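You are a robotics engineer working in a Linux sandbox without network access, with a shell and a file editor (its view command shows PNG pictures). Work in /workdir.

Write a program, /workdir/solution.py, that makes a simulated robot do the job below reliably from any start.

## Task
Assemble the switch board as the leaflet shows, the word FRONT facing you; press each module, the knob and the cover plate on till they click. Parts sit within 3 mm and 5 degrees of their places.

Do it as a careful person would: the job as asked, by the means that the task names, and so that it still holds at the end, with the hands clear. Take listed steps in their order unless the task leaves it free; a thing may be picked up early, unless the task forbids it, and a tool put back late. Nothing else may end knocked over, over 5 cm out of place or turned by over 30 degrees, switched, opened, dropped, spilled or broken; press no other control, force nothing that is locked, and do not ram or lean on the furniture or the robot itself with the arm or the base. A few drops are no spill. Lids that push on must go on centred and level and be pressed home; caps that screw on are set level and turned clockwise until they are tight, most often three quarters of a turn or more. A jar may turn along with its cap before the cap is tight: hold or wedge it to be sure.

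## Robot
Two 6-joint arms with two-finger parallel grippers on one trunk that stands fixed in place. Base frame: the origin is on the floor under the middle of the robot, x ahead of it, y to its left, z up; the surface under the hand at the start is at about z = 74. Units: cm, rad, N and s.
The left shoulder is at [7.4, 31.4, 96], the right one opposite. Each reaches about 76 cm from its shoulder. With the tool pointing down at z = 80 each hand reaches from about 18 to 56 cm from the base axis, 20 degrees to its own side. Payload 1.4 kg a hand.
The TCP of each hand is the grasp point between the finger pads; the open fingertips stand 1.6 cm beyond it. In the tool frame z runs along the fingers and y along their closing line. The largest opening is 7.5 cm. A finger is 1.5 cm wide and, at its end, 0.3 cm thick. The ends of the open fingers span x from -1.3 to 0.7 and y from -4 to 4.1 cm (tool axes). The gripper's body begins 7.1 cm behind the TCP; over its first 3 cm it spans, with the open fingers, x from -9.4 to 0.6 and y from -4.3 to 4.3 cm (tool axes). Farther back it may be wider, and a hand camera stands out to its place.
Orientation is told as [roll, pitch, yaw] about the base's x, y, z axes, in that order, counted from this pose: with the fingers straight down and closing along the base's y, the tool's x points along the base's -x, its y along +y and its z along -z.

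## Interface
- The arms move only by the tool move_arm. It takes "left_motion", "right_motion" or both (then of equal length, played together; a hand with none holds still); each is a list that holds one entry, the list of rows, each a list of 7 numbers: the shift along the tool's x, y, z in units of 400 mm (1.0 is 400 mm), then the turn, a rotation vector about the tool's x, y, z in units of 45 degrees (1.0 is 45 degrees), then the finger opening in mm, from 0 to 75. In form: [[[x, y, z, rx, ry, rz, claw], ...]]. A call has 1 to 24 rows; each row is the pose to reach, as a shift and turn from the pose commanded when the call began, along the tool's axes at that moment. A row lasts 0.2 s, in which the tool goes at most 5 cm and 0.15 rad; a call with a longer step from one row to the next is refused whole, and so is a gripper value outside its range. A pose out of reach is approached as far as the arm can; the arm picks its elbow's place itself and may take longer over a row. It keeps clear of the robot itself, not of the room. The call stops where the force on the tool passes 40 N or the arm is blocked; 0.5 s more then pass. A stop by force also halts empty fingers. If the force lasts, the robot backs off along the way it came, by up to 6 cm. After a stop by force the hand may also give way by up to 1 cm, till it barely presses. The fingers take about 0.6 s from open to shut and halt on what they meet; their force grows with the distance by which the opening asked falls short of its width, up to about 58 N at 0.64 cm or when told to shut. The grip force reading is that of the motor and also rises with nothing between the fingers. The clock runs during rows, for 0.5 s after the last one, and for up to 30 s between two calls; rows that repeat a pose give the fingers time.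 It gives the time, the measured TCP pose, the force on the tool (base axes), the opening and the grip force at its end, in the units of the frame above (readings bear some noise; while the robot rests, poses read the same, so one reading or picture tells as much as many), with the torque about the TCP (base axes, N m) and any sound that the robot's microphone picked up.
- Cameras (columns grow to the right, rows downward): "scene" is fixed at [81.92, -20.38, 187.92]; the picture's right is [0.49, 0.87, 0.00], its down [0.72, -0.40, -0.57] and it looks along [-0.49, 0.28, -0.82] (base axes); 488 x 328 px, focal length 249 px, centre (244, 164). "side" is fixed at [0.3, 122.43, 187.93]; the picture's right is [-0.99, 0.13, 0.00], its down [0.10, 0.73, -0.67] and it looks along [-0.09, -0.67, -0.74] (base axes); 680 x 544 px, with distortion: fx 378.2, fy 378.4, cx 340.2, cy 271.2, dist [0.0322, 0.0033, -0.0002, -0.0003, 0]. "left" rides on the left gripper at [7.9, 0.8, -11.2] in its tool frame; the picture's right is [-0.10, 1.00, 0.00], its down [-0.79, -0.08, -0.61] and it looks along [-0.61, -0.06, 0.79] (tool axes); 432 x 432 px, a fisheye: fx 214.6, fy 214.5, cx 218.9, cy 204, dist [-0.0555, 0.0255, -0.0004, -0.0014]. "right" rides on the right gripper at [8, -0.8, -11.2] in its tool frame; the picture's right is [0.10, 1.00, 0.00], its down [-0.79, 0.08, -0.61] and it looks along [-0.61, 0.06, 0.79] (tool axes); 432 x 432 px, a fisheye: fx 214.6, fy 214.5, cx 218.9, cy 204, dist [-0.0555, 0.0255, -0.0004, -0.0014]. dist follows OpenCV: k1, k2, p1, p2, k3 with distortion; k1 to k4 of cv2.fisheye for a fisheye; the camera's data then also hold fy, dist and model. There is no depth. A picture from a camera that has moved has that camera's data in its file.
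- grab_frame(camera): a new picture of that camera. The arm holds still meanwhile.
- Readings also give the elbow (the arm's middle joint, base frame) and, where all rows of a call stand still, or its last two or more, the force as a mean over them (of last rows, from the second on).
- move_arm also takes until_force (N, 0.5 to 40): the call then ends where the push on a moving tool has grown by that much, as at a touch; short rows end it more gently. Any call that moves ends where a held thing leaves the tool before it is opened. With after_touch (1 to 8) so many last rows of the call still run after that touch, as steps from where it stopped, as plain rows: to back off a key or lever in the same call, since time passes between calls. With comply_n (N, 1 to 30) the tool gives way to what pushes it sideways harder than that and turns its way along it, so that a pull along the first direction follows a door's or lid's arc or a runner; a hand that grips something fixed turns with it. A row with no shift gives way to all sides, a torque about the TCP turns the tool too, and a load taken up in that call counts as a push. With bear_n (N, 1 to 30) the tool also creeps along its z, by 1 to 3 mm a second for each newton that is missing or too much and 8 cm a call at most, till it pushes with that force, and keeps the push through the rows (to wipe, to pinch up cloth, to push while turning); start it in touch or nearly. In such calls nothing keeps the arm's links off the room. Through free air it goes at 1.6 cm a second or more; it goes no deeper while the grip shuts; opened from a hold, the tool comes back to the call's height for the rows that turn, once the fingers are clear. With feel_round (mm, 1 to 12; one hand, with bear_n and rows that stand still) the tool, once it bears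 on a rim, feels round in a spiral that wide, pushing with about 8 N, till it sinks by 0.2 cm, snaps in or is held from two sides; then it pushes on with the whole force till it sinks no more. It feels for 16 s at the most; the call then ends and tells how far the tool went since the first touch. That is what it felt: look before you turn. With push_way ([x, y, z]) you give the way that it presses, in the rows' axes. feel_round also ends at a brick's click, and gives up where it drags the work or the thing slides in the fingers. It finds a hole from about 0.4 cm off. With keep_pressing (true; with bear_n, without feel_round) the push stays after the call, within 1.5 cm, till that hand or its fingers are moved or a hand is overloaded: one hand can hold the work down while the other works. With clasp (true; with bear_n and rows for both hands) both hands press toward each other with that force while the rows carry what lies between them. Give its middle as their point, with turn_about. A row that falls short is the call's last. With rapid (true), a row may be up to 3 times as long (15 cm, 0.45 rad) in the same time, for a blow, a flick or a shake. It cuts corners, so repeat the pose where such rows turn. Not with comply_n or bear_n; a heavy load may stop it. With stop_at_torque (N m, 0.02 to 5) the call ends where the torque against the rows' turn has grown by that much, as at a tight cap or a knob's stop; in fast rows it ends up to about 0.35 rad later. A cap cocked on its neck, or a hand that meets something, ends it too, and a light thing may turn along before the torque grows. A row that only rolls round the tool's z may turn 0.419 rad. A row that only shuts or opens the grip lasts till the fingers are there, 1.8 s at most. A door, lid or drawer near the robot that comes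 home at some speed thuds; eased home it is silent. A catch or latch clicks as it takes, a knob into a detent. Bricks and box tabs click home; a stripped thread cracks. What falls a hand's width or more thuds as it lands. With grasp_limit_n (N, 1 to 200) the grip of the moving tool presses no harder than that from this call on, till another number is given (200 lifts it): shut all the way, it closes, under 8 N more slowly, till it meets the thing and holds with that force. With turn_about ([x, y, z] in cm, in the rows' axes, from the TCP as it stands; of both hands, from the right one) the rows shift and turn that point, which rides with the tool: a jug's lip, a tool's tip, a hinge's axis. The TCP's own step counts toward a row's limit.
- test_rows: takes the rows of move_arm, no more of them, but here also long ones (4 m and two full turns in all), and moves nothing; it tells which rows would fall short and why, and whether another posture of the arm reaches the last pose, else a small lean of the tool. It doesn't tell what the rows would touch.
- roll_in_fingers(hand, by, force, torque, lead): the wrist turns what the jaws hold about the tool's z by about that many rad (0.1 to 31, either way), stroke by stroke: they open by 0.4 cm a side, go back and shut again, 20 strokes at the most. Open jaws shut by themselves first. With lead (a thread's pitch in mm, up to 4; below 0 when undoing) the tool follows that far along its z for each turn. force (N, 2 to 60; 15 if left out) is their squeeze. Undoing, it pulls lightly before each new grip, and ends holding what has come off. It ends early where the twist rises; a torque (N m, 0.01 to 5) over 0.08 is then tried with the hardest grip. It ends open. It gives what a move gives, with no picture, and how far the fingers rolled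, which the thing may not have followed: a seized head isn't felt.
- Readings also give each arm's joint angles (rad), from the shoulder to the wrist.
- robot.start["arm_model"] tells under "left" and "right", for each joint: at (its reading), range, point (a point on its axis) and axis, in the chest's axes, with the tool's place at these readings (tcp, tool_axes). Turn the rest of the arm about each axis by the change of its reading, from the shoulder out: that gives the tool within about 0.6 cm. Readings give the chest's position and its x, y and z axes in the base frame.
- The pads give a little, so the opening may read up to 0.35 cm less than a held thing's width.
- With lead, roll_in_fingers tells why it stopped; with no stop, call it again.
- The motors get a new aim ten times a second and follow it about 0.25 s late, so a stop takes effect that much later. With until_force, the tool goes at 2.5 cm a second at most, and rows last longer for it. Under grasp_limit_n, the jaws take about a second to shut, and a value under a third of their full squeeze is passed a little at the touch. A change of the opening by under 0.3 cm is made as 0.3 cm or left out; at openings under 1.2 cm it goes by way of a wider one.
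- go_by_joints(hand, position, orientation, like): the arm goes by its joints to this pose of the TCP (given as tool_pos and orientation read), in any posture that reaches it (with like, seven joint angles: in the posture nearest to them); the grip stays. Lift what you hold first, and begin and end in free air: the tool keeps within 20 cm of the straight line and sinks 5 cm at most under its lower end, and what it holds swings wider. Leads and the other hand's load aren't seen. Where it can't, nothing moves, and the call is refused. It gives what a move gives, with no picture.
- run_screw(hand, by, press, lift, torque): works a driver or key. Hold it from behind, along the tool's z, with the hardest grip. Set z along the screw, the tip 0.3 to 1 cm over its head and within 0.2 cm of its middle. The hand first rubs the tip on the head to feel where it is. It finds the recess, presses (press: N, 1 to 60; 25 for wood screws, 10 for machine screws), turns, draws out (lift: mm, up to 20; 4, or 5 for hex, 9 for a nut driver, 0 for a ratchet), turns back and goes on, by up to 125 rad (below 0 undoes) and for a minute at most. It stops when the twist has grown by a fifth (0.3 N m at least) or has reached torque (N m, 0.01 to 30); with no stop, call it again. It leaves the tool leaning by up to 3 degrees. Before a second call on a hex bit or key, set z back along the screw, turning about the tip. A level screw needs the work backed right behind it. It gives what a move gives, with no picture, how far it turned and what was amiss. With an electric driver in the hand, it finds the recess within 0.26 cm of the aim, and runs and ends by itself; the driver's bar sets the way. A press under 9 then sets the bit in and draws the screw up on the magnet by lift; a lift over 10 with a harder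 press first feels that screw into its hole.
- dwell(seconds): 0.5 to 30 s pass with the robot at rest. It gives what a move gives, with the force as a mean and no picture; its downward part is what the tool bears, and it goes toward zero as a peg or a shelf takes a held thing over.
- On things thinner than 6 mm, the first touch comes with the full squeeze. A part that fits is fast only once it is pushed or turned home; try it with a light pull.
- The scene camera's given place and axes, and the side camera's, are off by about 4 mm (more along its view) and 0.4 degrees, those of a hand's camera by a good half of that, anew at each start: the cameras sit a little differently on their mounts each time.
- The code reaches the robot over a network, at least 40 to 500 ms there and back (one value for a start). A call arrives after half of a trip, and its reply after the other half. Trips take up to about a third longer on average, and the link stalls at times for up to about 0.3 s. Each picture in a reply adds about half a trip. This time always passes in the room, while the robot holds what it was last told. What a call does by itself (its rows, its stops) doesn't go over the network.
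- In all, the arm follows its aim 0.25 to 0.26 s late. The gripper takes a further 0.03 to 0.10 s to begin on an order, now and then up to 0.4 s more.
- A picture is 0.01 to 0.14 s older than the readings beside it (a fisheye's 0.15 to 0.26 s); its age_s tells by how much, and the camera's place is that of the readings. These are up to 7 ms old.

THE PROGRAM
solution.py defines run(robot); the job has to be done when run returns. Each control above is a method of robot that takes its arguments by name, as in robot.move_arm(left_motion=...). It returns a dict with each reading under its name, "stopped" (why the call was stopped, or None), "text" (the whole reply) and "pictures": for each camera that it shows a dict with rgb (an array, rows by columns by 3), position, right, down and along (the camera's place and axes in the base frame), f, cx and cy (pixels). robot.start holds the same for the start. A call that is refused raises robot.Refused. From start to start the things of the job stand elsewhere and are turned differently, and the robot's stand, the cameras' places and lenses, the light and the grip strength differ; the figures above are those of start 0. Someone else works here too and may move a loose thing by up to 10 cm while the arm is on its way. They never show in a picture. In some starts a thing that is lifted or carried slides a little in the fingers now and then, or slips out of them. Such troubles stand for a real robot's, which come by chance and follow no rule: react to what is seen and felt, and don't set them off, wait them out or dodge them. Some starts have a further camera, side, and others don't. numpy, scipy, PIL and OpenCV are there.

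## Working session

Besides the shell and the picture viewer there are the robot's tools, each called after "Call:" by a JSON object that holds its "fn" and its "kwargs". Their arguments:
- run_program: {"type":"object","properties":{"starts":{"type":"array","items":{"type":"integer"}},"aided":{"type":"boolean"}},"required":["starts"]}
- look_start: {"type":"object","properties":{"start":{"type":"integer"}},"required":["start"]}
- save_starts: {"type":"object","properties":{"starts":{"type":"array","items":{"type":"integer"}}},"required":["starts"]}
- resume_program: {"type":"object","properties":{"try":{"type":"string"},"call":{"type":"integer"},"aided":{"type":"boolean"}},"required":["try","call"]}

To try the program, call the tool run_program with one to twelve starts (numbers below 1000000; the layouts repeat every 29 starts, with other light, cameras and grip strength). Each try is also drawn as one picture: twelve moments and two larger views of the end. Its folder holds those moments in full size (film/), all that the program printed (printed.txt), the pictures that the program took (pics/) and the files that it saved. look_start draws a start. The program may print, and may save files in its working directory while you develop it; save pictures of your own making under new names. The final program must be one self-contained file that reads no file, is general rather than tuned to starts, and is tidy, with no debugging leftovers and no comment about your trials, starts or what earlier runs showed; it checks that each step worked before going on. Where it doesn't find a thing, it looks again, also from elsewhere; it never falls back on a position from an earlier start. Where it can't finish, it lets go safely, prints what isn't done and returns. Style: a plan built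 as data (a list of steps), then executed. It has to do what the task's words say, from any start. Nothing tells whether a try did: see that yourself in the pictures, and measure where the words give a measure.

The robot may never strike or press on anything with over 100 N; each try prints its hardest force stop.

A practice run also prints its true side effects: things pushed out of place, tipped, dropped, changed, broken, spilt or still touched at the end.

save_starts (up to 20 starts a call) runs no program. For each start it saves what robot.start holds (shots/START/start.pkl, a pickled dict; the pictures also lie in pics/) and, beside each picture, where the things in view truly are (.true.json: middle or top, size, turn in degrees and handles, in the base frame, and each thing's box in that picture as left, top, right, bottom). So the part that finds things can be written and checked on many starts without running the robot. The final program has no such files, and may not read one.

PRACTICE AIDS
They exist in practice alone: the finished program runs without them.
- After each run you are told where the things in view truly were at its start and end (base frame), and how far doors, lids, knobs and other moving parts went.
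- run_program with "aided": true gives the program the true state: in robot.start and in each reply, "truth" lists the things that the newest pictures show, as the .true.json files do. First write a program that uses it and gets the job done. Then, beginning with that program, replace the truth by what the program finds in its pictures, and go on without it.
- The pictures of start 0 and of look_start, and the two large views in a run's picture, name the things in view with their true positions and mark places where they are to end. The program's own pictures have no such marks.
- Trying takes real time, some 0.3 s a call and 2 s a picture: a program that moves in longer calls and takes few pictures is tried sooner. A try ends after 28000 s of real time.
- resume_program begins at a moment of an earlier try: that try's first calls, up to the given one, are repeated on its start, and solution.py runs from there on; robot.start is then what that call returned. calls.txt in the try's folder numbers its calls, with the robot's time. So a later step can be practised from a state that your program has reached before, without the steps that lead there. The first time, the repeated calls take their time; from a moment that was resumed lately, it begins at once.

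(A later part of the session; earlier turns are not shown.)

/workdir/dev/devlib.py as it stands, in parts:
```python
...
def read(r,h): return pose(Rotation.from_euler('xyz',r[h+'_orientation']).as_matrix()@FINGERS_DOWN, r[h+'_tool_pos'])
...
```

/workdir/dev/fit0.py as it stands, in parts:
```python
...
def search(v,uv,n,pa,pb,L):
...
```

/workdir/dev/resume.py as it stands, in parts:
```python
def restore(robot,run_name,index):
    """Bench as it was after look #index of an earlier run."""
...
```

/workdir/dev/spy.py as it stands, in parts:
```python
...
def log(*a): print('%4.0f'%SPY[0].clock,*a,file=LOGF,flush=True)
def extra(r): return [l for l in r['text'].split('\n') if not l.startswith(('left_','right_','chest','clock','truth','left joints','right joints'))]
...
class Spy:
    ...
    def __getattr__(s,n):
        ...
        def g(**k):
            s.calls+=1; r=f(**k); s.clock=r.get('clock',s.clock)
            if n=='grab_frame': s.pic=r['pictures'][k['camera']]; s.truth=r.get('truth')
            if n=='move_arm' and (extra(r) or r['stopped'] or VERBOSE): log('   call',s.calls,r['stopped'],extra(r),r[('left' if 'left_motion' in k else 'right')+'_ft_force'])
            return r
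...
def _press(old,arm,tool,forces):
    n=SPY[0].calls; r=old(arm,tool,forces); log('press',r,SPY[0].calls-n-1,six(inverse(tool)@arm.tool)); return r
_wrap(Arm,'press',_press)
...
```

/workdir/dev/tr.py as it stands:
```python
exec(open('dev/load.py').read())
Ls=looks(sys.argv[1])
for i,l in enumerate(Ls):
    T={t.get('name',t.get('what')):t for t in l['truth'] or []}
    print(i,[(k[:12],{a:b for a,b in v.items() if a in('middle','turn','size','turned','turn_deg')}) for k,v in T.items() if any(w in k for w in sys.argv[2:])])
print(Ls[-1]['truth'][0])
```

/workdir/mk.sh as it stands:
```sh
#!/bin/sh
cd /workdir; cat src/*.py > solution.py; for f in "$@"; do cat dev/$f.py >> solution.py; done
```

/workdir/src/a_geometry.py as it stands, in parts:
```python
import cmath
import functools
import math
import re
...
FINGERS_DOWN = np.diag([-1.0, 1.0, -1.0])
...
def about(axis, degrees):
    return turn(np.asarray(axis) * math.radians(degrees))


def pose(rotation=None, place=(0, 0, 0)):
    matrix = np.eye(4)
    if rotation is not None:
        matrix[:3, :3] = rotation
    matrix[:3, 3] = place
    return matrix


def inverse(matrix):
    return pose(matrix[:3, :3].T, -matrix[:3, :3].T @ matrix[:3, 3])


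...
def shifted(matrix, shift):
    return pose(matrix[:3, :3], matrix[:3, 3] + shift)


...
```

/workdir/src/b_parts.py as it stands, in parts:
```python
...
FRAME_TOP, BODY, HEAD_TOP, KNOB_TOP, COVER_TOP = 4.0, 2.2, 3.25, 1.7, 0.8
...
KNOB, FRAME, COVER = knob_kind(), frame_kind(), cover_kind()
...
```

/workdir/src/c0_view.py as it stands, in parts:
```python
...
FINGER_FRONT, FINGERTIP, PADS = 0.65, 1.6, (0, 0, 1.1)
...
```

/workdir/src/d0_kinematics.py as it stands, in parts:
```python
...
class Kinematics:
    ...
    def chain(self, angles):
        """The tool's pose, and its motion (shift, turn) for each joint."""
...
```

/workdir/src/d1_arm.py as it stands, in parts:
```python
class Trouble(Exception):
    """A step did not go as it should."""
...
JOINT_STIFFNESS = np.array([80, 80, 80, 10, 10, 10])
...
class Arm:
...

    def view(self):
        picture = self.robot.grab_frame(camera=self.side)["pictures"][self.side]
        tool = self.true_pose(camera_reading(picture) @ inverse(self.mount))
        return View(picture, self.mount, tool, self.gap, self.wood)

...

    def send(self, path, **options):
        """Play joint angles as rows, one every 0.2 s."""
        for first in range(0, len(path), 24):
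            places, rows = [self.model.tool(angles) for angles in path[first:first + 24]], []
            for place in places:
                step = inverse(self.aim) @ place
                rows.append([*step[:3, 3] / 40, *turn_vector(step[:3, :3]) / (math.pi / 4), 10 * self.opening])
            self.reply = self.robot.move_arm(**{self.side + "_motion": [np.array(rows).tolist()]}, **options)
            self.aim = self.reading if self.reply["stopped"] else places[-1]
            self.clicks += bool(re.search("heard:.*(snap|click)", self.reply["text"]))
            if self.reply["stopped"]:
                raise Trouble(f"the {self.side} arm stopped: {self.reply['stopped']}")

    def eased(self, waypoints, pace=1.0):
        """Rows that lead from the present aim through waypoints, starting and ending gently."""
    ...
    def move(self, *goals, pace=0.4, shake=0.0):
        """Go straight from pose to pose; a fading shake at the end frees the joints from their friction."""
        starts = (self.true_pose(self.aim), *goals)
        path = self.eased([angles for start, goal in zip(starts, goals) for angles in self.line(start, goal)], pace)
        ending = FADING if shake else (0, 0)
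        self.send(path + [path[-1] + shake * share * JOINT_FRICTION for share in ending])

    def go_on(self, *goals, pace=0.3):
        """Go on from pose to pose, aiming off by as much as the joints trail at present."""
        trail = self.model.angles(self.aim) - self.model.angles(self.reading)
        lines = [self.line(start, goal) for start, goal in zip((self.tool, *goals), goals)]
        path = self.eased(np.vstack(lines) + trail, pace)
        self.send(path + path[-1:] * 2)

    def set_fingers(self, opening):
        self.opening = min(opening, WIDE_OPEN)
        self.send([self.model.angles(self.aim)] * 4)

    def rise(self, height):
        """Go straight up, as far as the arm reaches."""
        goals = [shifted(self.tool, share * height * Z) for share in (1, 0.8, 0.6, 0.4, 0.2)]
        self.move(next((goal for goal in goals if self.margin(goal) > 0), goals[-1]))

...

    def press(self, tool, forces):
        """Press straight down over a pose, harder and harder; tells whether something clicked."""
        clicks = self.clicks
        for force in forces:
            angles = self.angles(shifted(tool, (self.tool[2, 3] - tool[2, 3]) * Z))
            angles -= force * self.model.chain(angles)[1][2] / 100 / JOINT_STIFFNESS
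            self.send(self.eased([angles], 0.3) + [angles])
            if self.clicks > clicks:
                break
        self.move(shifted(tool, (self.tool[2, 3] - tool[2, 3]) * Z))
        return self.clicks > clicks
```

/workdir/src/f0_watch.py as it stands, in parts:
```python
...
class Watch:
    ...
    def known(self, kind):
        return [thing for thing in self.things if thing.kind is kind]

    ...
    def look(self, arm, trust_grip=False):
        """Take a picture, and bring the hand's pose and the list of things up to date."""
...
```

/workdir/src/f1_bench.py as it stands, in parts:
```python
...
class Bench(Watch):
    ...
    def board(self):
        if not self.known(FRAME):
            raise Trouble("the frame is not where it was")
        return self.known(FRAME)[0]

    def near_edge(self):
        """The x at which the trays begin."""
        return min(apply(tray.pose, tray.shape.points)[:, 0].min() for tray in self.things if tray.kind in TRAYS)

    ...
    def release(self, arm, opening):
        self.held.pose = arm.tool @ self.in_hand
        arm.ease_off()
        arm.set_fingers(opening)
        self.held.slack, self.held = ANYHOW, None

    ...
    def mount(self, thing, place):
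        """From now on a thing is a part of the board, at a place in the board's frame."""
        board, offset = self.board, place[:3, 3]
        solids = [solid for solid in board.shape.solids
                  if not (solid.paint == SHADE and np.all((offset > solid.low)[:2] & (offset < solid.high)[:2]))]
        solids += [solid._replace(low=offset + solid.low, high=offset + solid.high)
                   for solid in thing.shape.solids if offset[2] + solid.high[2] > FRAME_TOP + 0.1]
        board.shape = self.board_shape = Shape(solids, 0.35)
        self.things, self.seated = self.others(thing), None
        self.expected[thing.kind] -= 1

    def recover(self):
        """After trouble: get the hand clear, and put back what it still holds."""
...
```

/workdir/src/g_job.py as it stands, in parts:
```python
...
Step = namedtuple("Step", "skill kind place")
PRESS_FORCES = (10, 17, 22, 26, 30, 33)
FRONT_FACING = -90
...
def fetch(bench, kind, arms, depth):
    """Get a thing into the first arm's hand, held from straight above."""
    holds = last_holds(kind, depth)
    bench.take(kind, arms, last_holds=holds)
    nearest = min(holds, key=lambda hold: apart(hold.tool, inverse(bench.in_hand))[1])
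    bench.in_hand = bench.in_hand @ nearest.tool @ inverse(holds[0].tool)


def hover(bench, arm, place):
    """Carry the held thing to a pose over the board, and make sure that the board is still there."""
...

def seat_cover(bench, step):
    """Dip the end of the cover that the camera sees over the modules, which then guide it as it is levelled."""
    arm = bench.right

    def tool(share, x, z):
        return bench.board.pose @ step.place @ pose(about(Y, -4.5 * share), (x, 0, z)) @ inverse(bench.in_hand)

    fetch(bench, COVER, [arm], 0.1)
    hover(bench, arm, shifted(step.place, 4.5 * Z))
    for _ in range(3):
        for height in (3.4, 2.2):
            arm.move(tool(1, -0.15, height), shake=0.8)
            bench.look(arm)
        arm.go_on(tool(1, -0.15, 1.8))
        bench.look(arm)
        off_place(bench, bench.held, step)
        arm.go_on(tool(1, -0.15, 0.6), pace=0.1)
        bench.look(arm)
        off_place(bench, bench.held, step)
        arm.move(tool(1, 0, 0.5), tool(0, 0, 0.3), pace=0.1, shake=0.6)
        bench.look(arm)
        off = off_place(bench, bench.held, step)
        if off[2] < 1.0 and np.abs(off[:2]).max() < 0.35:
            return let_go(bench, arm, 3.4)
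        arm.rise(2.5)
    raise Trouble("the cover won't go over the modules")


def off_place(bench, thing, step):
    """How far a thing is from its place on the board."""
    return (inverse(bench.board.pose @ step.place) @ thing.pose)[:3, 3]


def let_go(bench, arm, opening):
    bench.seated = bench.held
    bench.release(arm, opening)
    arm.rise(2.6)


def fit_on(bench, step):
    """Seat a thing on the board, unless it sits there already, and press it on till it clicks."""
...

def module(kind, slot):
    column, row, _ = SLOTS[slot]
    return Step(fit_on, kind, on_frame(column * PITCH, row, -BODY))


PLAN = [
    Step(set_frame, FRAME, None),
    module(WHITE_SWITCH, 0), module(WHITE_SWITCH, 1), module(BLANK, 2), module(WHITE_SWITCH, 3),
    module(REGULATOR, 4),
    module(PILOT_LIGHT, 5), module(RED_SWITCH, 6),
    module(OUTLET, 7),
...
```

View /workdir/v/a.png

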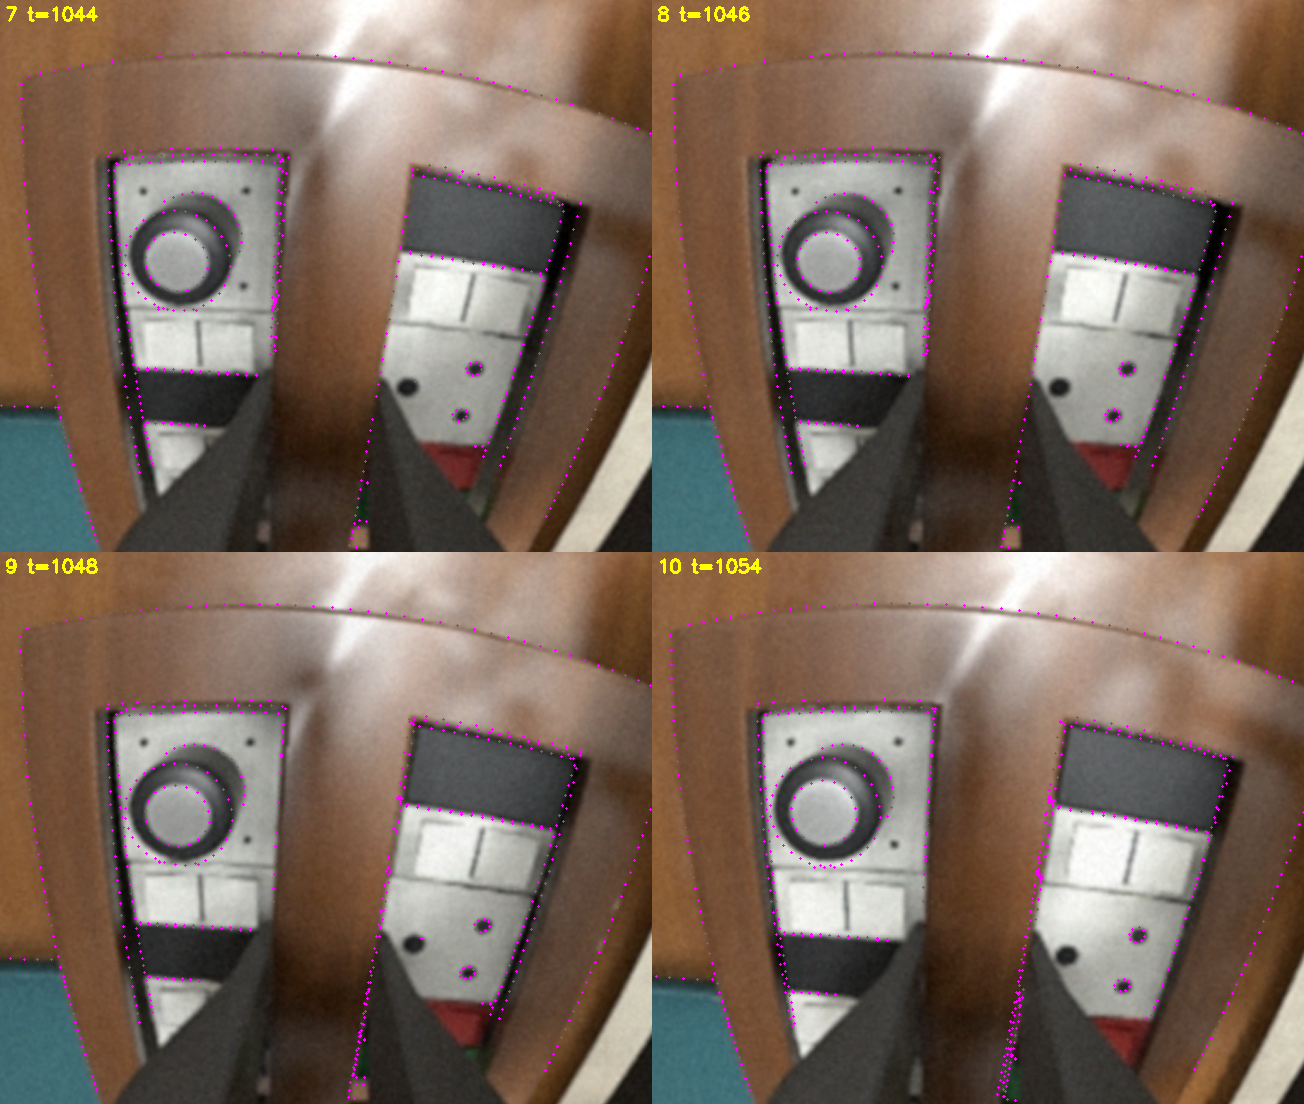

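```bash
cd /workdir && cat > dev/x1.py <<'EOF'

def run(robot):
    robot=Spy(robot); B=restore(robot,'017',195)
    arm=B.right; step=PLAN[-1]; thing=B.known(COVER)[0]
    B.look(arm)
    for k in range(2):
        z=off_place(B,thing,step)[2]
        def top(x,y,z): return B.board.pose@step.place@pose(FINGERS_DOWN,(x,y,COVER_TOP+FINGERTIP+z))
        arm.move(top(0,0,z+0.5),shake=.5)
        arm.move(top(0,0,z-0.6))
        log('force',arm.reply['right_ft_force'])
        arm.move(*[top(r*math.cos(a),r*math.sin(a),z-0.9) for a,r in zip(np.linspace(0,4*math.pi,17),[.4,.6]+[.8]*12+[.6,.4,0])],pace=.15)
        log('force',arm.reply['right_ft_force'])
        arm.rise(3); B.look(arm)
    off_place(B,thing,step)
EOF
./mk.sh spy resume x1
```

```text
(no output)
```

Call:
{"fn": "resume_program", "kwargs": {"try": "017_start30", "call": 617, "aided": true}}

```text
start 30: the program ran to its end; ended at 1101 s after 13 calls; force stops 0; side effects: none; picture: runs/020_start30/film.png
truly, at the start (base frame, cm): switch board frame middle [46.1, -3.1, 76.0], turned 177.0 degrees; white switch module middle [52.8, 24.8, 76.1], turned -90.0 degrees; white switch module middle [44.6, 30.8, 76.1], turned -90.0 degrees; black blank module middle [41.7, 39.0, 75.0], turned 104.0 degrees; white switch module middle [50.7, 11.3, 75.5], turned 79.0 degrees; fan regulator module middle [61.0, 29.8, 76.5], turned -90.0 degrees; green pilot light module middle [44.6, 12.8, 76.0], turned -90.0 degrees; red switch module middle [52.8, 18.8, 76.1], turned -90.0 degrees; three-pin outlet module middle [61.0, 21.3, 76.0], turned -90.0 degrees; white switch module middle [47.9, 17.8, 75.5], turned 13.0 degrees; black blank module middle [43.3, 23.3, 75.4], turned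 -98.0 degrees; round fan knob middle [62.8, 13.4, 75.2], turned -36.0 degrees; brown cover plate middle [52.5, -29.3, 76.6], turned -87.0 degrees; module tray middle [52.8, 21.8, 74.7], turned -90.0 degrees; cover tray middle [52.5, -29.3, 75.1], turned -87.0 degrees
truly, at the end (base frame, cm): switch board frame middle [29.8, 2.9, 76.0], turned -92.0 degrees; white switch module middle [33.7, 6.2, 77.6], turned 88.0 degrees; white switch module middle [33.8, 8.4, 77.6], turned 88.0 degrees; black blank module middle [25.8, -2.6, 77.4], turned 88.0 degrees; white switch module middle [33.6, 1.7, 77.5], turned 88.0 degrees; fan regulator module middle [33.5, -1.7, 78.0], turned 88.0 degrees; green pilot light module middle [26.1, 8.6, 77.5], turned -92.0 degrees; red switch module middle [26.0, 6.4, 77.5], turned 88.0 degrees; three-pin outlet module middle [25.9, 3.0, 77.5], turned -92.0 degrees; white switch module middle [25.8, -0.4, 77.6], turned 88.0 degrees; black blank module middle [33.6, 3.9, 77.4], turned 88.0 degrees; round fan knob middle [33.5, -1.7, 80.0], turned -112.0 degrees; brown cover plate middle [29.8, 2.9, 78.6], turned -91.0 degrees; module tray middle [52.8, 21.8, 74.7], turned -90.0 degrees; yellow t-shirt middle [40.4, 71.7, 76.8], its own corners (two of the hem, then the upper outer ends) [[38.1, 66.6, 74.1], [32.6, 76.8, 74.2], [32.2, 76.1, 74.2], [45.1, 69.3, 74.1]], the middle of its top edge [46.2, 76.5, 74.5], 19% lying open; cover tray middle [52.5, -29.3, 75.1], turned -87.0 degrees
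```

```bash
cd /workdir && cat runs/020*/log.txt; sed -i "s/'middle','turn','size','turned','turn_deg'/'centre','yaw','tilt'/; /^print(Ls/d" dev/tr.py;  python dev/tr.py 020 frame 'cover plate'
```

```text
   0    off#0 [ 0.2   0.14  1.09 -0.7   0.67 -0.3 ]
1076 force [-0.4, -0.5, 0.4]
1084 force [0.0, 2.6, -0.1]
1086    off#1 [ 0.19  0.1   0.69  0.63  1.97 -0.15]
1091 force [1.0, 0.5, 1.0]
1099 force [2.1, 2.1, 0.0]
1101    off#2 [ 0.24  0.13  0.3  -0.01  1.73 -0.84]
0 [('switch board', {'centre': [29.8, 2.9, 76.0], 'yaw': -92.0, 'tilt': 0}), ('brown cover ', {'centre': [29.7, 3.0, 79.5], 'yaw': -92.0, 'tilt': 0})]
1 [('switch board', {'centre': [29.8, 2.9, 76.0], 'yaw': -92.0, 'tilt': 0}), ('brown cover ', {'centre': [29.8, 2.9, 78.6], 'yaw': -92.0, 'tilt': 0})]
2 [('switch board', {'centre': [29.8, 2.9, 76.0], 'yaw': -92.0, 'tilt': 0}), ('brown cover ', {'centre': [29.8, 2.9, 78.6], 'yaw': -91.0, 'tilt': 0})]
```

```bash
cd /workdir && python - <<'EOF'
s=open('/workdir/src/g_job.py').read()
a=s.index('def seat_cover'); b=s.index('def module(')
s=s[:a]+'''def seat_cover(bench, step):
    """Dip the end of the cover that the camera sees over the modules, which then guide it as it is levelled."""
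    arm = bench.right

    def tool(share, x, y, z):
        return bench.board.pose @ step.place @ pose(about(Y, -4.5 * share), (x, y, z)) @ inverse(bench.in_hand)

    fetch(bench, COVER, [arm], 0.1)
    hover(bench, arm, shifted(step.place, 4.5 * Z))
    for _ in range(3):
        for height in (3.4, 2.2):
            arm.move(tool(1, -0.15, 0, height), shake=0.8)
            bench.look(arm)
        arm.go_on(tool(1, -0.15, 0, 1.8))
        bench.look(arm)
        arm.move(tool(1, -0.15, 0, 0.9), tool(1, -0.15, 0.3, 0.8), tool(1, -0.15, -0.3, 0.7), tool(1, 0, 0, 0.6),
                 tool(0, 0, 0, 0.3), pace=0.1, shake=0.6)
        bench.look(arm)
        off = off_place(bench, bench.held, step)
        if off[2] < 1.15 and np.abs(off[:2]).max() < 0.4:
            return let_go(bench, arm, 3.4)
        arm.rise(2.5)
    raise Trouble("the cover won't go over the modules")


def off_place(bench, thing, step):
    """How far a thing is from its place on the board."""
    return (inverse(bench.board.pose @ step.place) @ thing.pose)[:3, 3]


def let_go(bench, arm, opening):
    bench.seated = bench.held
    bench.release(arm, opening)
    arm.rise(2.6)


def fit_on(bench, step):
    """Seat a thing on the board, unless it sits there already, and press it on till it clicks."""
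    seat, arm, height, gap = {KNOB: (seat_knob, bench.left, KNOB_TOP, 1.0), COVER: (seat_cover, bench.right, COVER_TOP, 1.0)
                              }.get(step.kind, (seat_module, bench.left, HEAD_TOP, 1.6))
    again = bench.seated is not None
    if not again:
        seat(bench, step)
    thing = bench.seated

    def top(x, y, z):
        return bench.board.pose @ step.place @ pose(FINGERS_DOWN, (x, y, height + FINGERTIP + z))

    if not bench.clicked():
        proud = off_place(bench, thing, step)[2]
        arm.set_fingers(gap)
        arm.move(top(0, 0, proud + 0.5), shake=0.5)
        if again and step.kind is COVER:
            arm.move(*(top(*(about(Z, angle) @ X * 0.8)[:2], proud - 1.2) for angle in range(0, 721, 45)), pace=0.15)
        arm.press(top(0, 0, 0), PRESS_FORCES)
        arm.rise(4)
    if bench.clicked():
        thing.pose = bench.board.pose @ step.place
    bench.look(arm)
    if not bench.clicked():
        raise Trouble(f"the {step.kind.name} did not click")
    bench.mount(thing, step.place)


'''+s[b:]
s=s.replace("PRESS_FORCES = (10, 17, 22, 26, 30, 33)","PRESS_FORCES = (10, 17, 22, 26, 30, 34, 38, 42, 46)")
open('/workdir/src/g_job.py','w').write(s)

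s=open('/workdir/src/d1_arm.py').read()
s=s.replace('''        picture = self.robot.grab_frame(camera=self.side)["pictures"][self.side]
''','''        picture = self.listen(self.robot.grab_frame(camera=self.side))["pictures"][self.side]
''')
s=s.replace('''    def view(self):''','''    def listen(self, reply):
        self.clicks += bool(re.search("heard:.*(snap|click)", reply["text"]))
        return reply

    def view(self):''')
s=s.replace('''            self.reply = self.robot.move_arm(**{self.side + "_motion": [np.array(rows).tolist()]}, **options)
''','''            self.reply = self.listen(self.robot.move_arm(**{self.side + "_motion": [np.array(rows).tolist()]}))
''').replace('''            self.clicks += bool(re.search("heard:.*(snap|click)", self.reply["text"]))
            if self.reply["stopped"]''','''            if self.reply["stopped"]''').replace("def send(self, path, **options):","def send(self, path):")
a=s.index('    def press(')
s=s[:a]+'''    def press(self, tool, forces):
        """Press straight down over a pose, harder and harder, till something clicks or the robot won't go on."""
        clicks = self.clicks
        with contextlib.suppress(Trouble):
            for force in forces:
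                angles = self.angles(shifted(tool, (self.tool[2, 3] - tool[2, 3]) * Z))
                angles -= force * self.model.chain(angles)[1][2] / 100 / JOINT_STIFFNESS
                self.send(self.eased([angles], 0.3) + [angles])
                if self.clicks > clicks:
                    break
        self.move(shifted(tool, (self.tool[2, 3] - tool[2, 3]) * Z))
'''
open('/workdir/src/d1_arm.py','w').write(s)
s=open('/workdir/src/a_geometry.py').read().replace("import cmath\n","import cmath\nimport contextlib\n"); open('/workdir/src/a_geometry.py','w').write(s)

s=open('/workdir/src/f1_bench.py').read()
s=s.replace('''    def near_edge(self):''','''    def clicked(self):
        """Whether a click was heard since the last thing was mounted."""
        return self.left.clicks + self.right.clicks > 0

    def near_edge(self):''').replace('''        self.expected[thing.kind] -= 1
''','''        self.expected[thing.kind] -= 1
        self.left.clicks = self.right.clicks = 0
''')
open('/workdir/src/f1_bench.py','w').write(s)
s=open('/workdir/dev/spy.py').read()
s=s.replace("log('press',r,SPY[0].calls-n-1","log('press',arm.clicks,SPY[0].calls-n-1").replace("if n=='move_arm' and (extra(r)","if n=='grab_frame' and 'heard' in r['text']: log('   grab',extra(r))\n            if n=='move_arm' and (extra(r)")
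open('/workdir/dev/spy.py','w').write(s)
EOF
./mk.sh spy
```

```text
(no output)
```

Call:
{"fn": "run_program", "kwargs": {"starts": [60,61,62,63]}}

```text
start 60: the program ran to its end; ended at 1670 s after 946 calls; force stops 0; side effects: none; picture: runs/021_start60/film.png
truly, at the start (base frame, cm): switch board frame middle [53.0, -7.8, 76.0], turned -81.0 degrees; white switch module middle [49.9, 26.6, 75.5], turned -4.0 degrees; white switch module middle [45.1, 26.6, 76.1], turned -91.0 degrees; black blank module middle [60.8, 10.5, 75.4], turned 107.0 degrees; white switch module middle [49.0, 7.5, 75.5], turned -24.0 degrees; fan regulator module middle [60.3, 24.1, 76.5], turned -74.0 degrees; green pilot light module middle [46.5, 14.4, 75.4], turned -24.0 degrees; red switch module middle [53.2, 16.7, 75.5], turned -66.0 degrees; three-pin outlet module middle [61.3, 16.7, 76.0], turned -91.0 degrees; white switch module middle [44.9, 20.6, 76.1], turned -91.0 degrees; black blank module middle [43.4, 9.0, 75.4], turned 70.0 degrees; round fan knob middle [62.7, 5.4, 75.2], turned 159.0 degrees; brown cover plate middle [52.7, -33.4, 76.6], turned -88.0 degrees; yellow t-shirt middle [40.4, 66.7, 76.8], its own corners (two of the hem, then the upper outer ends) [[38.1, 61.6, 74.1], [32.6, 71.8, 74.2], [32.2, 71.1, 74.2], [45.1, 64.3, 74.1]], the middle of its top edge [46.2, 71.5, 74.5], 19% lying open; cover tray middle [52.7, -33.4, 75.1], turned -88.0 degrees
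truly, at the end (base frame, cm): switch board frame middle [31.9, 2.5, 76.0], turned -94.0 degrees; white switch module middle [35.7, 1.1, 77.5], turned 86.0 degrees; white switch module middle [36.0, 5.6, 77.5], turned 86.0 degrees; black blank module middle [27.7, -2.9, 77.4], turned 86.0 degrees; white switch module middle [27.9, -0.6, 77.5], turned 86.0 degrees; fan regulator module middle [35.5, -2.2, 78.0], turned -93.0 degrees; green pilot light module middle [28.5, 8.3, 77.4], turned 86.0 degrees; red switch module middle [28.4, 6.1, 77.6], turned 86.0 degrees; three-pin outlet module middle [28.1, 2.7, 77.5], turned -94.0 degrees; white switch module middle [36.2, 7.9, 77.6], turned -94.0 degrees; black blank module middle [35.9, 3.4, 77.4], turned 87.0 degrees; round fan knob middle [51.2, 33.3, 75.7], turned -6.0 degrees; brown cover plate middle [52.7, -33.4, 76.6], turned -88.0 degrees; yellow t-shirt middle [40.4, 66.7, 76.8], its own corners (two of the hem, then the upper outer ends) [[38.1, 61.6, 74.1], [32.6, 71.8, 74.2], [32.2, 71.1, 74.2], [45.1, 64.3, 74.1]], the middle of its top edge [46.2, 71.5, 74.5], 19% lying open; cover tray middle [52.7, -33.4, 75.1], turned -88.0 degrees; module tray middle [53.7, 21.1, 74.7], turned -90.0 degrees
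Stopped, as no way to take the knob. Not done: knob, cover

start 61: the program ran to its end; ended at 1734 s after 865 calls; force stops 2, the hardest at 48 N; side effects: none; picture: runs/021_start61/film.png
truly, at the start (base frame, cm): switch board frame middle [51.6, -13.8, 76.0], turned 91.0 degrees; white switch module middle [52.8, 14.8, 76.1], turned -90.0 degrees; white switch module middle [43.6, 22.3, 75.5], turned -63.0 degrees; black blank module middle [47.1, 6.5, 75.4], turned -66.0 degrees; white switch module middle [60.5, 30.7, 75.1], turned 90.0 degrees; fan regulator module middle [61.0, 19.8, 76.5], turned -90.0 degrees; green pilot light module middle [43.4, 1.3, 75.4], turned 171.0 degrees; red switch module middle [55.9, 5.1, 75.5], turned 12.0 degrees; three-pin outlet module middle [61.0, 11.3, 76.0], turned -90.0 degrees; white switch module middle [44.6, 14.8, 76.1], turned -90.0 degrees; black blank module middle [56.4, 21.0, 75.4], turned 6.0 degrees; round fan knob middle [61.6, 0.7, 75.2], turned -15.0 degrees; brown cover plate middle [52.0, -37.8, 76.6], turned -97.0 degrees; yellow t-shirt middle [40.4, 61.7, 76.8], its own corners (two of the hem, then the upper outer ends) [[38.1, 56.6, 74.1], [32.6, 66.8, 74.2], [32.2, 66.1, 74.2], [45.1, 59.3, 74.1]], the middle of its top edge [46.2, 66.5, 74.5], 19% lying open; cover tray middle [52.0, -37.8, 75.1], turned -97.0 degrees; module tray middle [52.8, 11.8, 74.7], turned -90.0 degrees
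truly, at the end (base frame, cm): switch board frame middle [27.7, 2.3, 76.0], turned -90.0 degrees; white switch module middle [31.5, 5.7, 77.6], turned 89.0 degrees; white switch module middle [31.5, 1.2, 77.6], turned 90.0 degrees; black blank module middle [31.5, 3.4, 77.5], turned 89.0 degrees; white switch module middle [23.8, -1.0, 77.6], turned 90.0 degrees; fan regulator module middle [31.5, -2.2, 78.0], turned 90.0 degrees; green pilot light module middle [23.9, 8.0, 77.5], turned 90.0 degrees; red switch module middle [23.8, 5.7, 77.5], turned 90.0 degrees; three-pin outlet module middle [23.8, 2.4, 77.5], turned -90.0 degrees; white switch module middle [31.6, 7.9, 77.6], turned -91.0 degrees; black blank module middle [23.8, -3.3, 77.5], turned 89.0 degrees; round fan knob middle [31.5, -2.2, 80.0], turned -144.0 degrees; brown cover plate middle [27.7, 2.3, 78.4], turned -90.0 degrees; yellow t-shirt middle [40.3, 61.7, 76.6], its own corners (two of the hem, then the upper outer ends) [[38.1, 56.6, 74.1], [32.5, 66.8, 74.2], [32.1, 66.2, 74.2], [45.1, 59.3, 74.1]], the middle of its top edge [46.2, 66.5, 74.5], 19% lying open; cover tray middle [52.0, -37.8, 75.1], turned -97.0 degrees
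The switch board is assembled.

start 62: the program ran to its end; ended at 812 s after 412 calls; force stops 0; side effects: none; picture: runs/021_start62/film.png
truly, at the start (base frame, cm): switch board frame middle [56.9, -0.3, 76.0], turned 174.0 degrees; white switch module middle [45.4, 22.7, 75.5], turned 69.0 degrees; white switch module middle [53.9, 29.7, 75.5], turned 55.0 degrees; black blank module middle [53.9, 14.4, 75.4], turned -57.0 degrees; white switch module middle [48.3, 14.7, 75.5], turned 177.0 degrees; fan regulator module middle [60.6, 33.0, 76.5], turned -92.0 degrees; green pilot light module middle [42.6, 14.7, 75.4], turned 86.0 degrees; red switch module middle [52.0, 22.3, 76.1], turned -92.0 degrees; three-pin outlet module middle [60.3, 24.5, 76.0], turned -92.0 degrees; white switch module middle [42.2, 29.3, 75.5], turned -172.0 degrees; black blank module middle [52.4, 34.3, 76.0], turned -92.0 degrees; round fan knob middle [60.1, 16.0, 75.2], turned -92.0 degrees; brown cover plate middle [52.8, -24.2, 76.6], turned -90.0 degrees; module tray middle [52.1, 25.3, 74.7], turned -92.0 degrees; cover tray middle [52.8, -24.2, 75.1], turned -90.0 degrees
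truly, at the end (base frame, cm): switch board frame middle [29.8, 2.4, 76.0], turned -89.0 degrees; white switch module middle [46.2, 27.7, 75.5], turned 65.0 degrees; white switch module middle [55.0, 34.1, 75.5], turned 50.0 degrees; black blank module middle [54.4, 18.2, 75.4], turned -61.0 degrees; white switch module middle [48.0, 18.5, 75.5], turned 176.0 degrees; fan regulator module middle [61.5, 36.5, 76.5], turned -95.0 degrees; green pilot light module middle [42.9, 20.0, 75.4], turned 83.0 degrees; red switch module middle [52.5, 26.5, 76.1], turned -95.0 degrees; three-pin outlet module middle [60.8, 28.0, 76.0], turned -95.0 degrees; white switch module middle [42.6, 33.5, 75.5], turned 178.0 degrees; black blank module middle [53.4, 38.5, 76.0], turned -95.0 degrees; round fan knob middle [60.2, 19.4, 75.2], turned -95.0 degrees; brown cover plate middle [52.8, -24.2, 76.6], turned -90.0 degrees; module tray middle [52.7, 29.1, 74.7], turned -94.0 degrees; cover tray middle [52.8, -24.2, 75.1], turned -90.0 degrees; yellow t-shirt middle [40.4, 76.7, 76.8], its own corners (two of the hem, then the upper outer ends) [[38.1, 71.6, 74.1], [32.6, 81.8, 74.2], [32.2, 81.1, 74.2], [45.1, 74.3, 74.1]], the middle of its top edge [46.2, 81.5, 74.5], 19% lying open
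Stopped, as could not get hold of the white switch. Not done: white switch, white switch, blank, white switch, fan regulator, pilot light, red switch, outlet, white switch, blank, knob, cover

start 63: the program ran to its end; ended at 1186 s after 619 calls; force stops 0; side effects: none; picture: runs/021_start63/film.png
truly, at the start (base frame, cm): switch board frame middle [53.7, -14.2, 76.0], turned -39.0 degrees; white switch module middle [54.8, 14.7, 75.5], turned 22.0 degrees; white switch module middle [44.6, 20.8, 76.1], turned -90.0 degrees; black blank module middle [44.6, 8.8, 76.0], turned -90.0 degrees; white switch module middle [52.8, 2.8, 76.1], turned -90.0 degrees; fan regulator module middle [61.0, 19.8, 76.5], turned -90.0 degrees; green pilot light module middle [44.6, 2.8, 76.0], turned -90.0 degrees; red switch module middle [49.7, 12.9, 75.5], turned -179.0 degrees; three-pin outlet module middle [61.0, 11.3, 76.0], turned -90.0 degrees; white switch module middle [44.6, 14.8, 76.1], turned -90.0 degrees; black blank module middle [50.5, 23.0, 75.4], turned 100.0 degrees; round fan knob middle [58.2, 1.5, 75.2], turned -153.0 degrees; brown cover plate middle [53.5, -40.2, 76.6], turned -87.0 degrees; yellow t-shirt middle [40.4, 61.7, 76.8], its own corners (two of the hem, then the upper outer ends) [[38.1, 56.6, 74.1], [32.6, 66.8, 74.2], [32.2, 66.1, 74.2], [45.1, 59.3, 74.1]], the middle of its top edge [46.2, 66.5, 74.5], 19% lying open; cover tray middle [53.5, -40.2, 75.1], turned -87.0 degrees
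truly, at the end (base frame, cm): switch board frame middle [32.5, 2.5, 76.0], turned -90.0 degrees; white switch module middle [36.3, 5.9, 77.5], turned 90.0 degrees; white switch module middle [36.3, 8.1, 77.5], turned -91.0 degrees; black blank module middle [36.3, 3.6, 77.5], turned -91.0 degrees; white switch module middle [28.6, -0.8, 77.5], turned 90.0 degrees; fan regulator module middle [36.3, -2.0, 78.0], turned -90.0 degrees; green pilot light module middle [28.6, 8.2, 77.4], turned -91.0 degrees; red switch module middle [28.6, 5.9, 77.5], turned 90.0 degrees; three-pin outlet module middle [28.6, 2.5, 77.5], turned -90.0 degrees; white switch module middle [36.4, 1.4, 77.6], turned 89.0 degrees; black blank module middle [28.6, -3.1, 77.4], turned 89.0 degrees; round fan knob middle [36.3, -2.0, 80.0], turned -79.0 degrees; brown cover plate middle [32.5, 2.5, 78.4], turned 90.0 degrees; yellow t-shirt middle [40.4, 61.7, 76.8], its own corners (two of the hem, then the upper outer ends) [[38.1, 56.6, 74.1], [32.6, 66.8, 74.2], [32.2, 66.1, 74.2], [45.1, 59.3, 74.1]], the middle of its top edge [46.2, 66.5, 74.5], 19% lying open; cover tray middle [53.5, -40.2, 75.1], turned -87.0 degrees
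The switch board is assembled.
```

```bash
cd /workdir; cat > lg.sh <<'EOF'
#!/bin/sh
# unusual lines of a log
for d in /workdir/runs/$1*; do echo "== $d"; grep -v -E "heard: snap|^ *[0-9]+ +(True|off#|press 1)" $d/log.txt | sed -E 's/ +/ /g; s/ (left )?tilt/ t/; s/ merit [0-9.]+//; s/white switch/W/g; s/ call [0-9]+$//; s/(MOUNT [a-zA-Z ]+)\[.*board/\1/' | grep -E "${2:-.}" | cut -c1-${3:-150}; done
EOF
chmod +x lg.sh; ./lg.sh 021_start62 | head -50
```

```text
== /workdir/runs/021_start62
 7 look#0 hand 0.1 0.2 +frame[56. -0.] +outlet[61. 24.] +W[43. 30.] +pilot light[43. 15.] +W[48. 15.] +W[46. 23.] +W[55. 30.] +blank[54. 35.] +red swi
 38 look#4 hand 0.1 0.7 +cover[ 53. -24.]
 53 look#6 hand 0.3 0.3 +fan regulator[62. 33.]
 53 pick? frame [56.9 -0.3 76. ] up [ 0. -0. 1.] t -20 w 1.9 open 4.1 [30.67 3. ] #7
 61 look#7 hand 1.3 0.5
 81 look#11 hand 0.1 0.5 -frame[57. -0.] +frame[51. 0.]
 81 False 4.13 
 81 pick? frame [50.6 0.4 76.1] up [-0. 0. 1.] t -20 w 1.9 open 4.1 [30.67 3. ] #12
 112 pick? W [48.7 14.9 75.4] up [-1. 0. 0.1] t -0 w 4.5 open 6.7 [30.41 28.6 ] #19
 134 False 6.74 
 134 pick? W [48.8 15. 75.5] up [-1. -0. 0.1] t -0 w 4.5 open 6.7 [30.07 28.6 ] #23
 154 False 6.74 
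 154 pick? W [48.8 15.1 75.5] up [-1. -0. 0.1] t 0 w 4.5 open 6.7 [30.11 28.6 ] #27
 177 False 6.74 
 177 pick? W [48.8 15.2 75.5] up [-1. -0. 0.1] t 0 w 4.5 open 6.7 [30.09 28.6 ] #32
 196 False 6.74 
 196 pick? W [48.8 15.3 75.5] up [-1. -0. 0.1] t 0 w 4.5 open 6.7 [30.1 28.6] #36
 216 False 6.74 
 216 pick? W [48.7 15.4 75.5] up [-1. -0. 0.1] t 0 w 4.5 open 6.7 [30.08 28.6 ] #40
 236 False 6.74 
 236 pick? W [48.7 15.6 75.5] up [-1. -0. 0.1] t -0 w 4.5 open 6.7 [30.03 28.6 ] #44
 260 False 6.74 
 260 pick? W [48.7 15.8 75.5] up [-1. -0. 0.1] t 0 w 4.5 open 6.7 [30.06 28.6 ] #49
 283 False 6.74 
 283 TROUBLE could not get hold of the W
 283 RECOVER #54
 286 pick? W [48.7 15.9 75.5] up [-1. -0. 0.1] t 0 w 4.5 open 6.7 [30.07 28.6 ] #54
 305 False 6.74 
 305 pick? W [48.7 16.1 75.5] up [-1. -0. 0.1] t 0 w 4.5 open 6.7 [30.02 28.6 ] #58
 328 False 6.74 
 328 pick? W [48.6 16.2 75.5] up [-1. -0. 0.1] t 0 w 4.5 open 6.7 [30. 28.6] #63
 351 False 6.74 
 351 pick? W [48.6 16.4 75.5] up [-1. -0. 0.1] t 0 w 4.5 open 6.7 [29.98 28.6 ] #68
 373 False 6.74 
 373 pick? W [48.7 16.5 75.5] up [-1. -0. 0.1] t 0 w 4.5 open 6.7 [30.02 28.6 ] #73
 396 False 6.74 
 396 pick? W [48.6 16.7 75.5] up [-1. -0. 0.1] t 0 w 4.5 open 6.7 [30.02 28.6 ] #78
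 416 False 6.74 
 416 pick? W [48.6 16.8 75.5] up [-1. -0. 0.1] t -0 w 4.5 open 6.7 [30.04 28.6 ] #82
 439 False 6.74 
 439 pick? W [48.6 17. 75.5] up [-1. -0. 0.1] t 0 w 4.5 open 6.7 [30.03 28.6 ] #87
 463 False 6.74 
 463 TROUBLE could not get hold of the W
 463 RECOVER #92
 465 pick? W [48.6 17.1 75.5] up [-1. -0. 0.1] t 0 w 4.5 open 6.7 [30.03 28.6 ] #92
 488 False 6.74 
 488 pick? W [48.6 17.3 75.5] up [-1. 0. 0.1] t 0 w 4.5 open 6.7 [30.07 28.6 ] #97
 508 False 6.74 
 508 pick? W [48.6 17.4 75.4] up [-1. -0. 0.1] t 0 w 4.5 open 6.7 [30.04 28.6 ] #101
```

```bash
cd /workdir && ./lg.sh 021_start60 'look|TROUBLE|False|RECOVER|knob|END|call' | head -70; ./lg.sh 021_start61 'look|TROUBLE|False|RECOVER|END|call'| head -60;  ./lg.sh 021_start63 'look|TROUBLE|False|RECOVER|END|call'
```

```text
== /workdir/runs/021_start60
 8 look#0 hand 0.1 0.1 +frame[53. -9.] +W[50. 26.] +outlet[62. 16.] +fan regulator[61. 24.] +W[49. 7.] +blank[44. 9.] +pilot light[47. 14.] +red switc
 33 look#4 hand 0.3 1.4 +cover[ 53. -34.]
 50 False 4.09 
 453 TROUBLE the W won't go into its slot
 453 RECOVER #86
1218 pick? knob [63.2 5.1 75.2] up [ 0. -0. 1.] t -40 w 2.7 open 4.9 [31.39 30. ] #226
1240 False 4.87 
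1240 pick? knob [63.3 5.2 75.2] up [ 0. -0. 1.] t -40 w 2.7 open 4.9 [31.39 30. ] #230
1260 False 4.89 
1260 pick? knob [63.3 5.5 75.3] up [ 0. -0. 1.] t -40 w 2.7 open 4.9 [31.39 30. ] #235
1276 False 4.87 
1276 pick? knob [63.4 5.8 75.3] up [ 0. -0. 1.] t -40 w 2.7 open 4.9 [31.39 30. ] #239
1293 False 4.87 
1293 pick? knob [63.6 6.1 75.3] up [ 0. -0. 1.] t -40 w 2.7 open 4.9 [31.39 30. ] #243
1312 False 4.89 
1312 pick? knob [63.6 6.2 75.3] up [ 0. -0. 1.] t -40 w 2.7 open 4.9 [31.39 30. ] #248
1332 False 4.87 
1332 pick? knob [63.6 6.3 75.3] up [ 0. -0. 1.] t -40 w 2.7 open 4.9 [31.39 30. ] #253
1351 False 4.87 
1351 pick? knob [63.6 6.4 75.3] up [ 0. -0. 1.] t -40 w 2.7 open 4.9 [31.39 30. ] #258
1371 False 4.89 
1371 TROUBLE could not get hold of the knob
1371 RECOVER #263
1373 pick? knob [63.6 6.6 75.2] up [ 0. -0. 1.] t -40 w 2.7 open 4.9 [31.39 30. ] #263
1392 False 4.87 
1392 pick? knob [63.6 6.8 75.3] up [ 0. -0. 1.] t -40 w 2.7 open 4.9 [31.39 30. ] #268
1412 False 4.87 
1412 pick? knob [63.6 7. 75.3] up [ 0. -0. 1.] t -40 w 2.7 open 4.9 [31.39 30. ] #273
1431 False 4.87 
1431 pick? knob [63.5 7.2 75.3] up [ 0. -0. 1.] t -40 w 2.7 open 4.9 [31.39 30. ] #278
1451 False 4.87 
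1451 pick? knob [63.5 7.4 75.3] up [ 0. -0. 1.] t -40 w 2.7 open 4.9 [31.39 30. ] #283
1471 False 4.87 
1471 pick? knob [63.5 7.6 75.3] up [ 0. -0. 1.] t -40 w 2.7 open 4.9 [31.39 30. ] #288
1490 False 4.87 
1490 pick? knob [63.5 7.8 75.3] up [ 0. -0. 1.] t -40 w 2.7 open 4.9 [31.39 30. ] #293
1510 False 4.87 
1510 pick? knob [63.5 7.8 75.3] up [ 0. -0. 1.] t -40 w 2.7 open 4.9 [31.39 30. ] #298
1529 False 4.87 
1529 TROUBLE could not get hold of the knob
1529 RECOVER #303
1531 pick? knob [63.5 7.9 75.3] up [ 0. -0. 1.] t -40 w 2.7 open 4.9 [31.39 30. ] #303
1551 False 4.87 
1551 pick? knob [63.5 8.1 75.3] up [ 0. -0. 1.] t -40 w 2.7 open 4.9 [31.39 30. ] #308
1570 False 4.87 
1570 pick? knob [63.6 8.1 75.3] up [ 0. -0. 1.] t -40 w 2.7 open 4.9 [31.39 30. ] #313
1587 False 4.87 
1587 pick? knob [63.5 8.3 75.3] up [ 0. -0. 1.] t -40 w 2.7 open 4.9 [31.39 30. ] #317
1603 False 4.87 
1603 pick? knob [63.6 8.3 75.3] up [ 0. -0. 1.] t -40 w 2.7 open 4.9 [31.39 30. ] #321
1619 False 4.87 
1619 pick? knob [63.5 8.4 75.3] up [ 0. -0. 1.] t -40 w 2.7 open 4.9 [31.39 30. ] #325
1647 look#330 hand 0.1 0.1 -knob[31. 30.]
1656 look#332 hand 0.3 0.5 +knob[52. 33.]
1656 TROUBLE no way to take the knob
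1656 RECOVER #333
1661 TROUBLE no way to take the knob
1661 RECOVER #333
1670 END cpu 93
== /workdir/runs/021_start61
 7 look#0 hand 0.1 0.1 +W[43. 22.] +fan regulator[61. 20.] +outlet[61. 11.] +pilot light[44. 1.] +W[45. 15.] +W[60. 31.] +W[53. 15.] +red switch[56. 5
 19 look#1 hand 0.5 0.8 +frame[ 52. -14.]
 34 look#4 hand 0.1 1.2 -pilot light[44. 1.] -blank[47. 6.] +pilot light[45. 2.] +blank[49. 6.] +cover[ 51. -38.]
 40 look#5 hand 0.2 3.1 -pilot light[45. 2.] -blank[49. 6.] +pilot light[43. 1.] +blank[47. 6.]
 85 look#12 hand 0.3 1.0 -frame[27. 3.]
 85 False 3.91 
 102 look#14 hand 0.3 0.6 +frame[27. -7.]
 655 False 6.71 
 676 False 6.71 
 683 look#113 hand 0.1 0.1 -knob[62. 0.] +knob[62. -2.]
 717 look#119 hand 0.2 0.9 -blank[57. 21.]
 752 look#125 hand 0.2 0.3 -outlet[61. 11.] +outlet[64. 8.] +blank[60. 20.]
 872 call 431 None ["left hand out of reach, approached as far as the arm can: row 2 (row 2: the arm would meet the robot's body; short by 0.0 cm and 
 874 call 433 None ["left hand out of reach, approached as far as the arm can: row 2 (row 2: the arm would meet the robot's body; short by 0.6 cm and 
 897 call 440 None ['left hand out of reach, approached as far as the arm can: row 10 (row 10: joint 4 at its end (1 is at the shoulder); short by 0.2
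 898 call 441 None ['left hand out of reach, approached as far as the arm can: row 2 (row 2: joint 4 at its end (1 is at the shoulder); short by 0.3 c
 898 look#147 hand 0.2 1.2 -red switch[27. 28.] +red switch[31. 30.]
 898 False 6.71 
 903 call 443 None ['left hand out of reach, approached as far as the arm can: row 15 (row 15: joint 6 at its end (1 is at the shoulder); short by 0.3
 904 call 444 None ['left hand out of reach, approached as far as the arm can: row 1 (row 1: joint 6 at its end (1 is at the shoulder); short by 0.1 c
 940 call 458 None ['left hand out of reach, approached as far as the arm can: row 8 (row 8: joint 6 at its end (1 is at the shoulder); short by 0.4 c
 942 call 459 None ['left hand out of reach, approached as far as the arm can: row 2 (row 2: joint 6 at its end (1 is at the shoulder); short by 0.5 c
 942 False 6.68 
 973 call 476 stopped in row 5 (left hand): the force on the tool passed its limit at 48 N (the readings are from after the stop); the commanded pose 
 973 TROUBLE the left arm stopped: stopped in row 5 (left hand): the force on the tool passed its limit at 48 N (the readings are from after the stop)
 973 RECOVER #159
 976 call 477 None ['stops so far: 1, the hardest at 48 N'] [0.5, -0.6, -1.3]
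 981 call 478 None ['stops so far: 1, the hardest at 48 N'] [-1.3, -2.2, 0.7]
 983 call 479 None ['stops so far: 1, the hardest at 48 N'] [0.8, -0.2, 0.7]
 987 call 481 None ['stops so far: 1, the hardest at 48 N'] [-0.3, 4.1, 5.9]
 988 call 482 None ['stops so far: 1, the hardest at 48 N'] [0.5, -0.7, 2.0]
 990 call 483 None ['stops so far: 1, the hardest at 48 N'] [-1.5, 0.7, 3.2]
 992 call 484 None ['stops so far: 1, the hardest at 48 N'] [-1.4, -0.1, -1.1]
 994 call 486 None ['stops so far: 1, the hardest at 48 N'] [0.1, 1.9, -0.4]
 996 call 488 None ['stops so far: 1, the hardest at 48 N'] [-1.7, 0.2, -0.1]
 999 call 490 None ['stops so far: 1, the hardest at 48 N'] [1.2, 1.6, -0.4]
1001 call 492 None ['stops so far: 1, the hardest at 48 N'] [-0.4, 0.6, 1.4]
1003 call 493 None ['stops so far: 1, the hardest at 48 N'] [-0.7, -0.5, -1.3]
1009 call 495 None ["left hand out of reach, approached as far as the arm can: row 24 (row 24: the arm would meet the robot's body; short by 0.1 cm an
1010 call 496 None ["left hand out of reach, approached as far as the arm can: row 1 (row 1: the arm would meet the robot's body; short by 0.1 cm and 
1012 call 498 None ["left hand out of reach, approached as far as the arm can: row 2 (row 2: the arm would meet the robot's body; short by 0.5 cm and 
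1018 call 499 None ['stops so far: 1, the hardest at 48 N'] [1.9, 0.8, -1.4]
1019 call 500 None ['stops so far: 1, the hardest at 48 N'] [-0.5, -0.4, -0.1]
1021 call 501 None ['stops so far: 1, the hardest at 48 N'] [-0.6, -1.0, 0.9]
1027 call 502 None ['stops so far: 1, the hardest at 48 N'] [-0.3, 0.1, -1.7]
1030 call 503 None ['stops so far: 1, the hardest at 48 N'] [-1.1, -0.8, 0.5]
1030 look#166 hand 0.1 1.0 -red switch[28. 29.] +red switch[32. 30.]
1032 call 505 None ['left hand out of reach, approached as far as the arm can: row 5 (row 5: joint 4 at its end (1 is at the shoulder); short by 0.3 c
1035 call 507 None ['stops so far: 1, the hardest at 48 N'] [1.9, 3.7, 2.9]
1041 call 509 None ['stops so far: 1, the hardest at 48 N'] [3.5, 2.0, -1.6]
1044 call 510 None ['stops so far: 1, the hardest at 48 N'] [1.0, 1.3, -0.2]
1050 call 512 None ['stops so far: 1, the hardest at 48 N'] [4.9, -1.5, 11.4]
1054 call 513 None ['stops so far: 1, the hardest at 48 N'] [7.6, 1.3, 12.7]
1056 call 515 stopped in row 1 (left hand): the force on the tool passed its limit at 40 N (the readings are from after the stop); the commanded pose 
1056 TROUBLE the left arm stopped: stopped in row 1 (left hand): the force on the tool passed its limit at 40 N (the readings are from after the stop)
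1056 RECOVER #171
1058 call 516 None ['stops so far: 2, the hardest at 48 N'] [0.5, 0.5, -1.5]
1062 call 517 None ['stops so far: 2, the hardest at 48 N'] [0.3, 1.6, -0.3]
1064 call 519 None ['stops so far: 2, the hardest at 48 N'] [-1.1, -0.9, 0.2]
== /workdir/runs/021_start63
 7 look#0 hand 0.0 0.1 +fan regulator[62. 19.] +red switch[50. 13.] +blank[51. 23.] +W[55. 15.] +blank[45. 9.] +W[45. 15.] +W[53. 3.] +W[45. 21.] +out
 20 look#1 hand 0.6 2.3 +frame[ 53. -14.]
 35 look#4 hand 0.1 0.4 +cover[ 54. -40.]
 689 look#117 hand 0.2 0.3 -outlet[62. 11.] +outlet[59. 19.]
 689 False 6.65 
1186 END cpu 62
```

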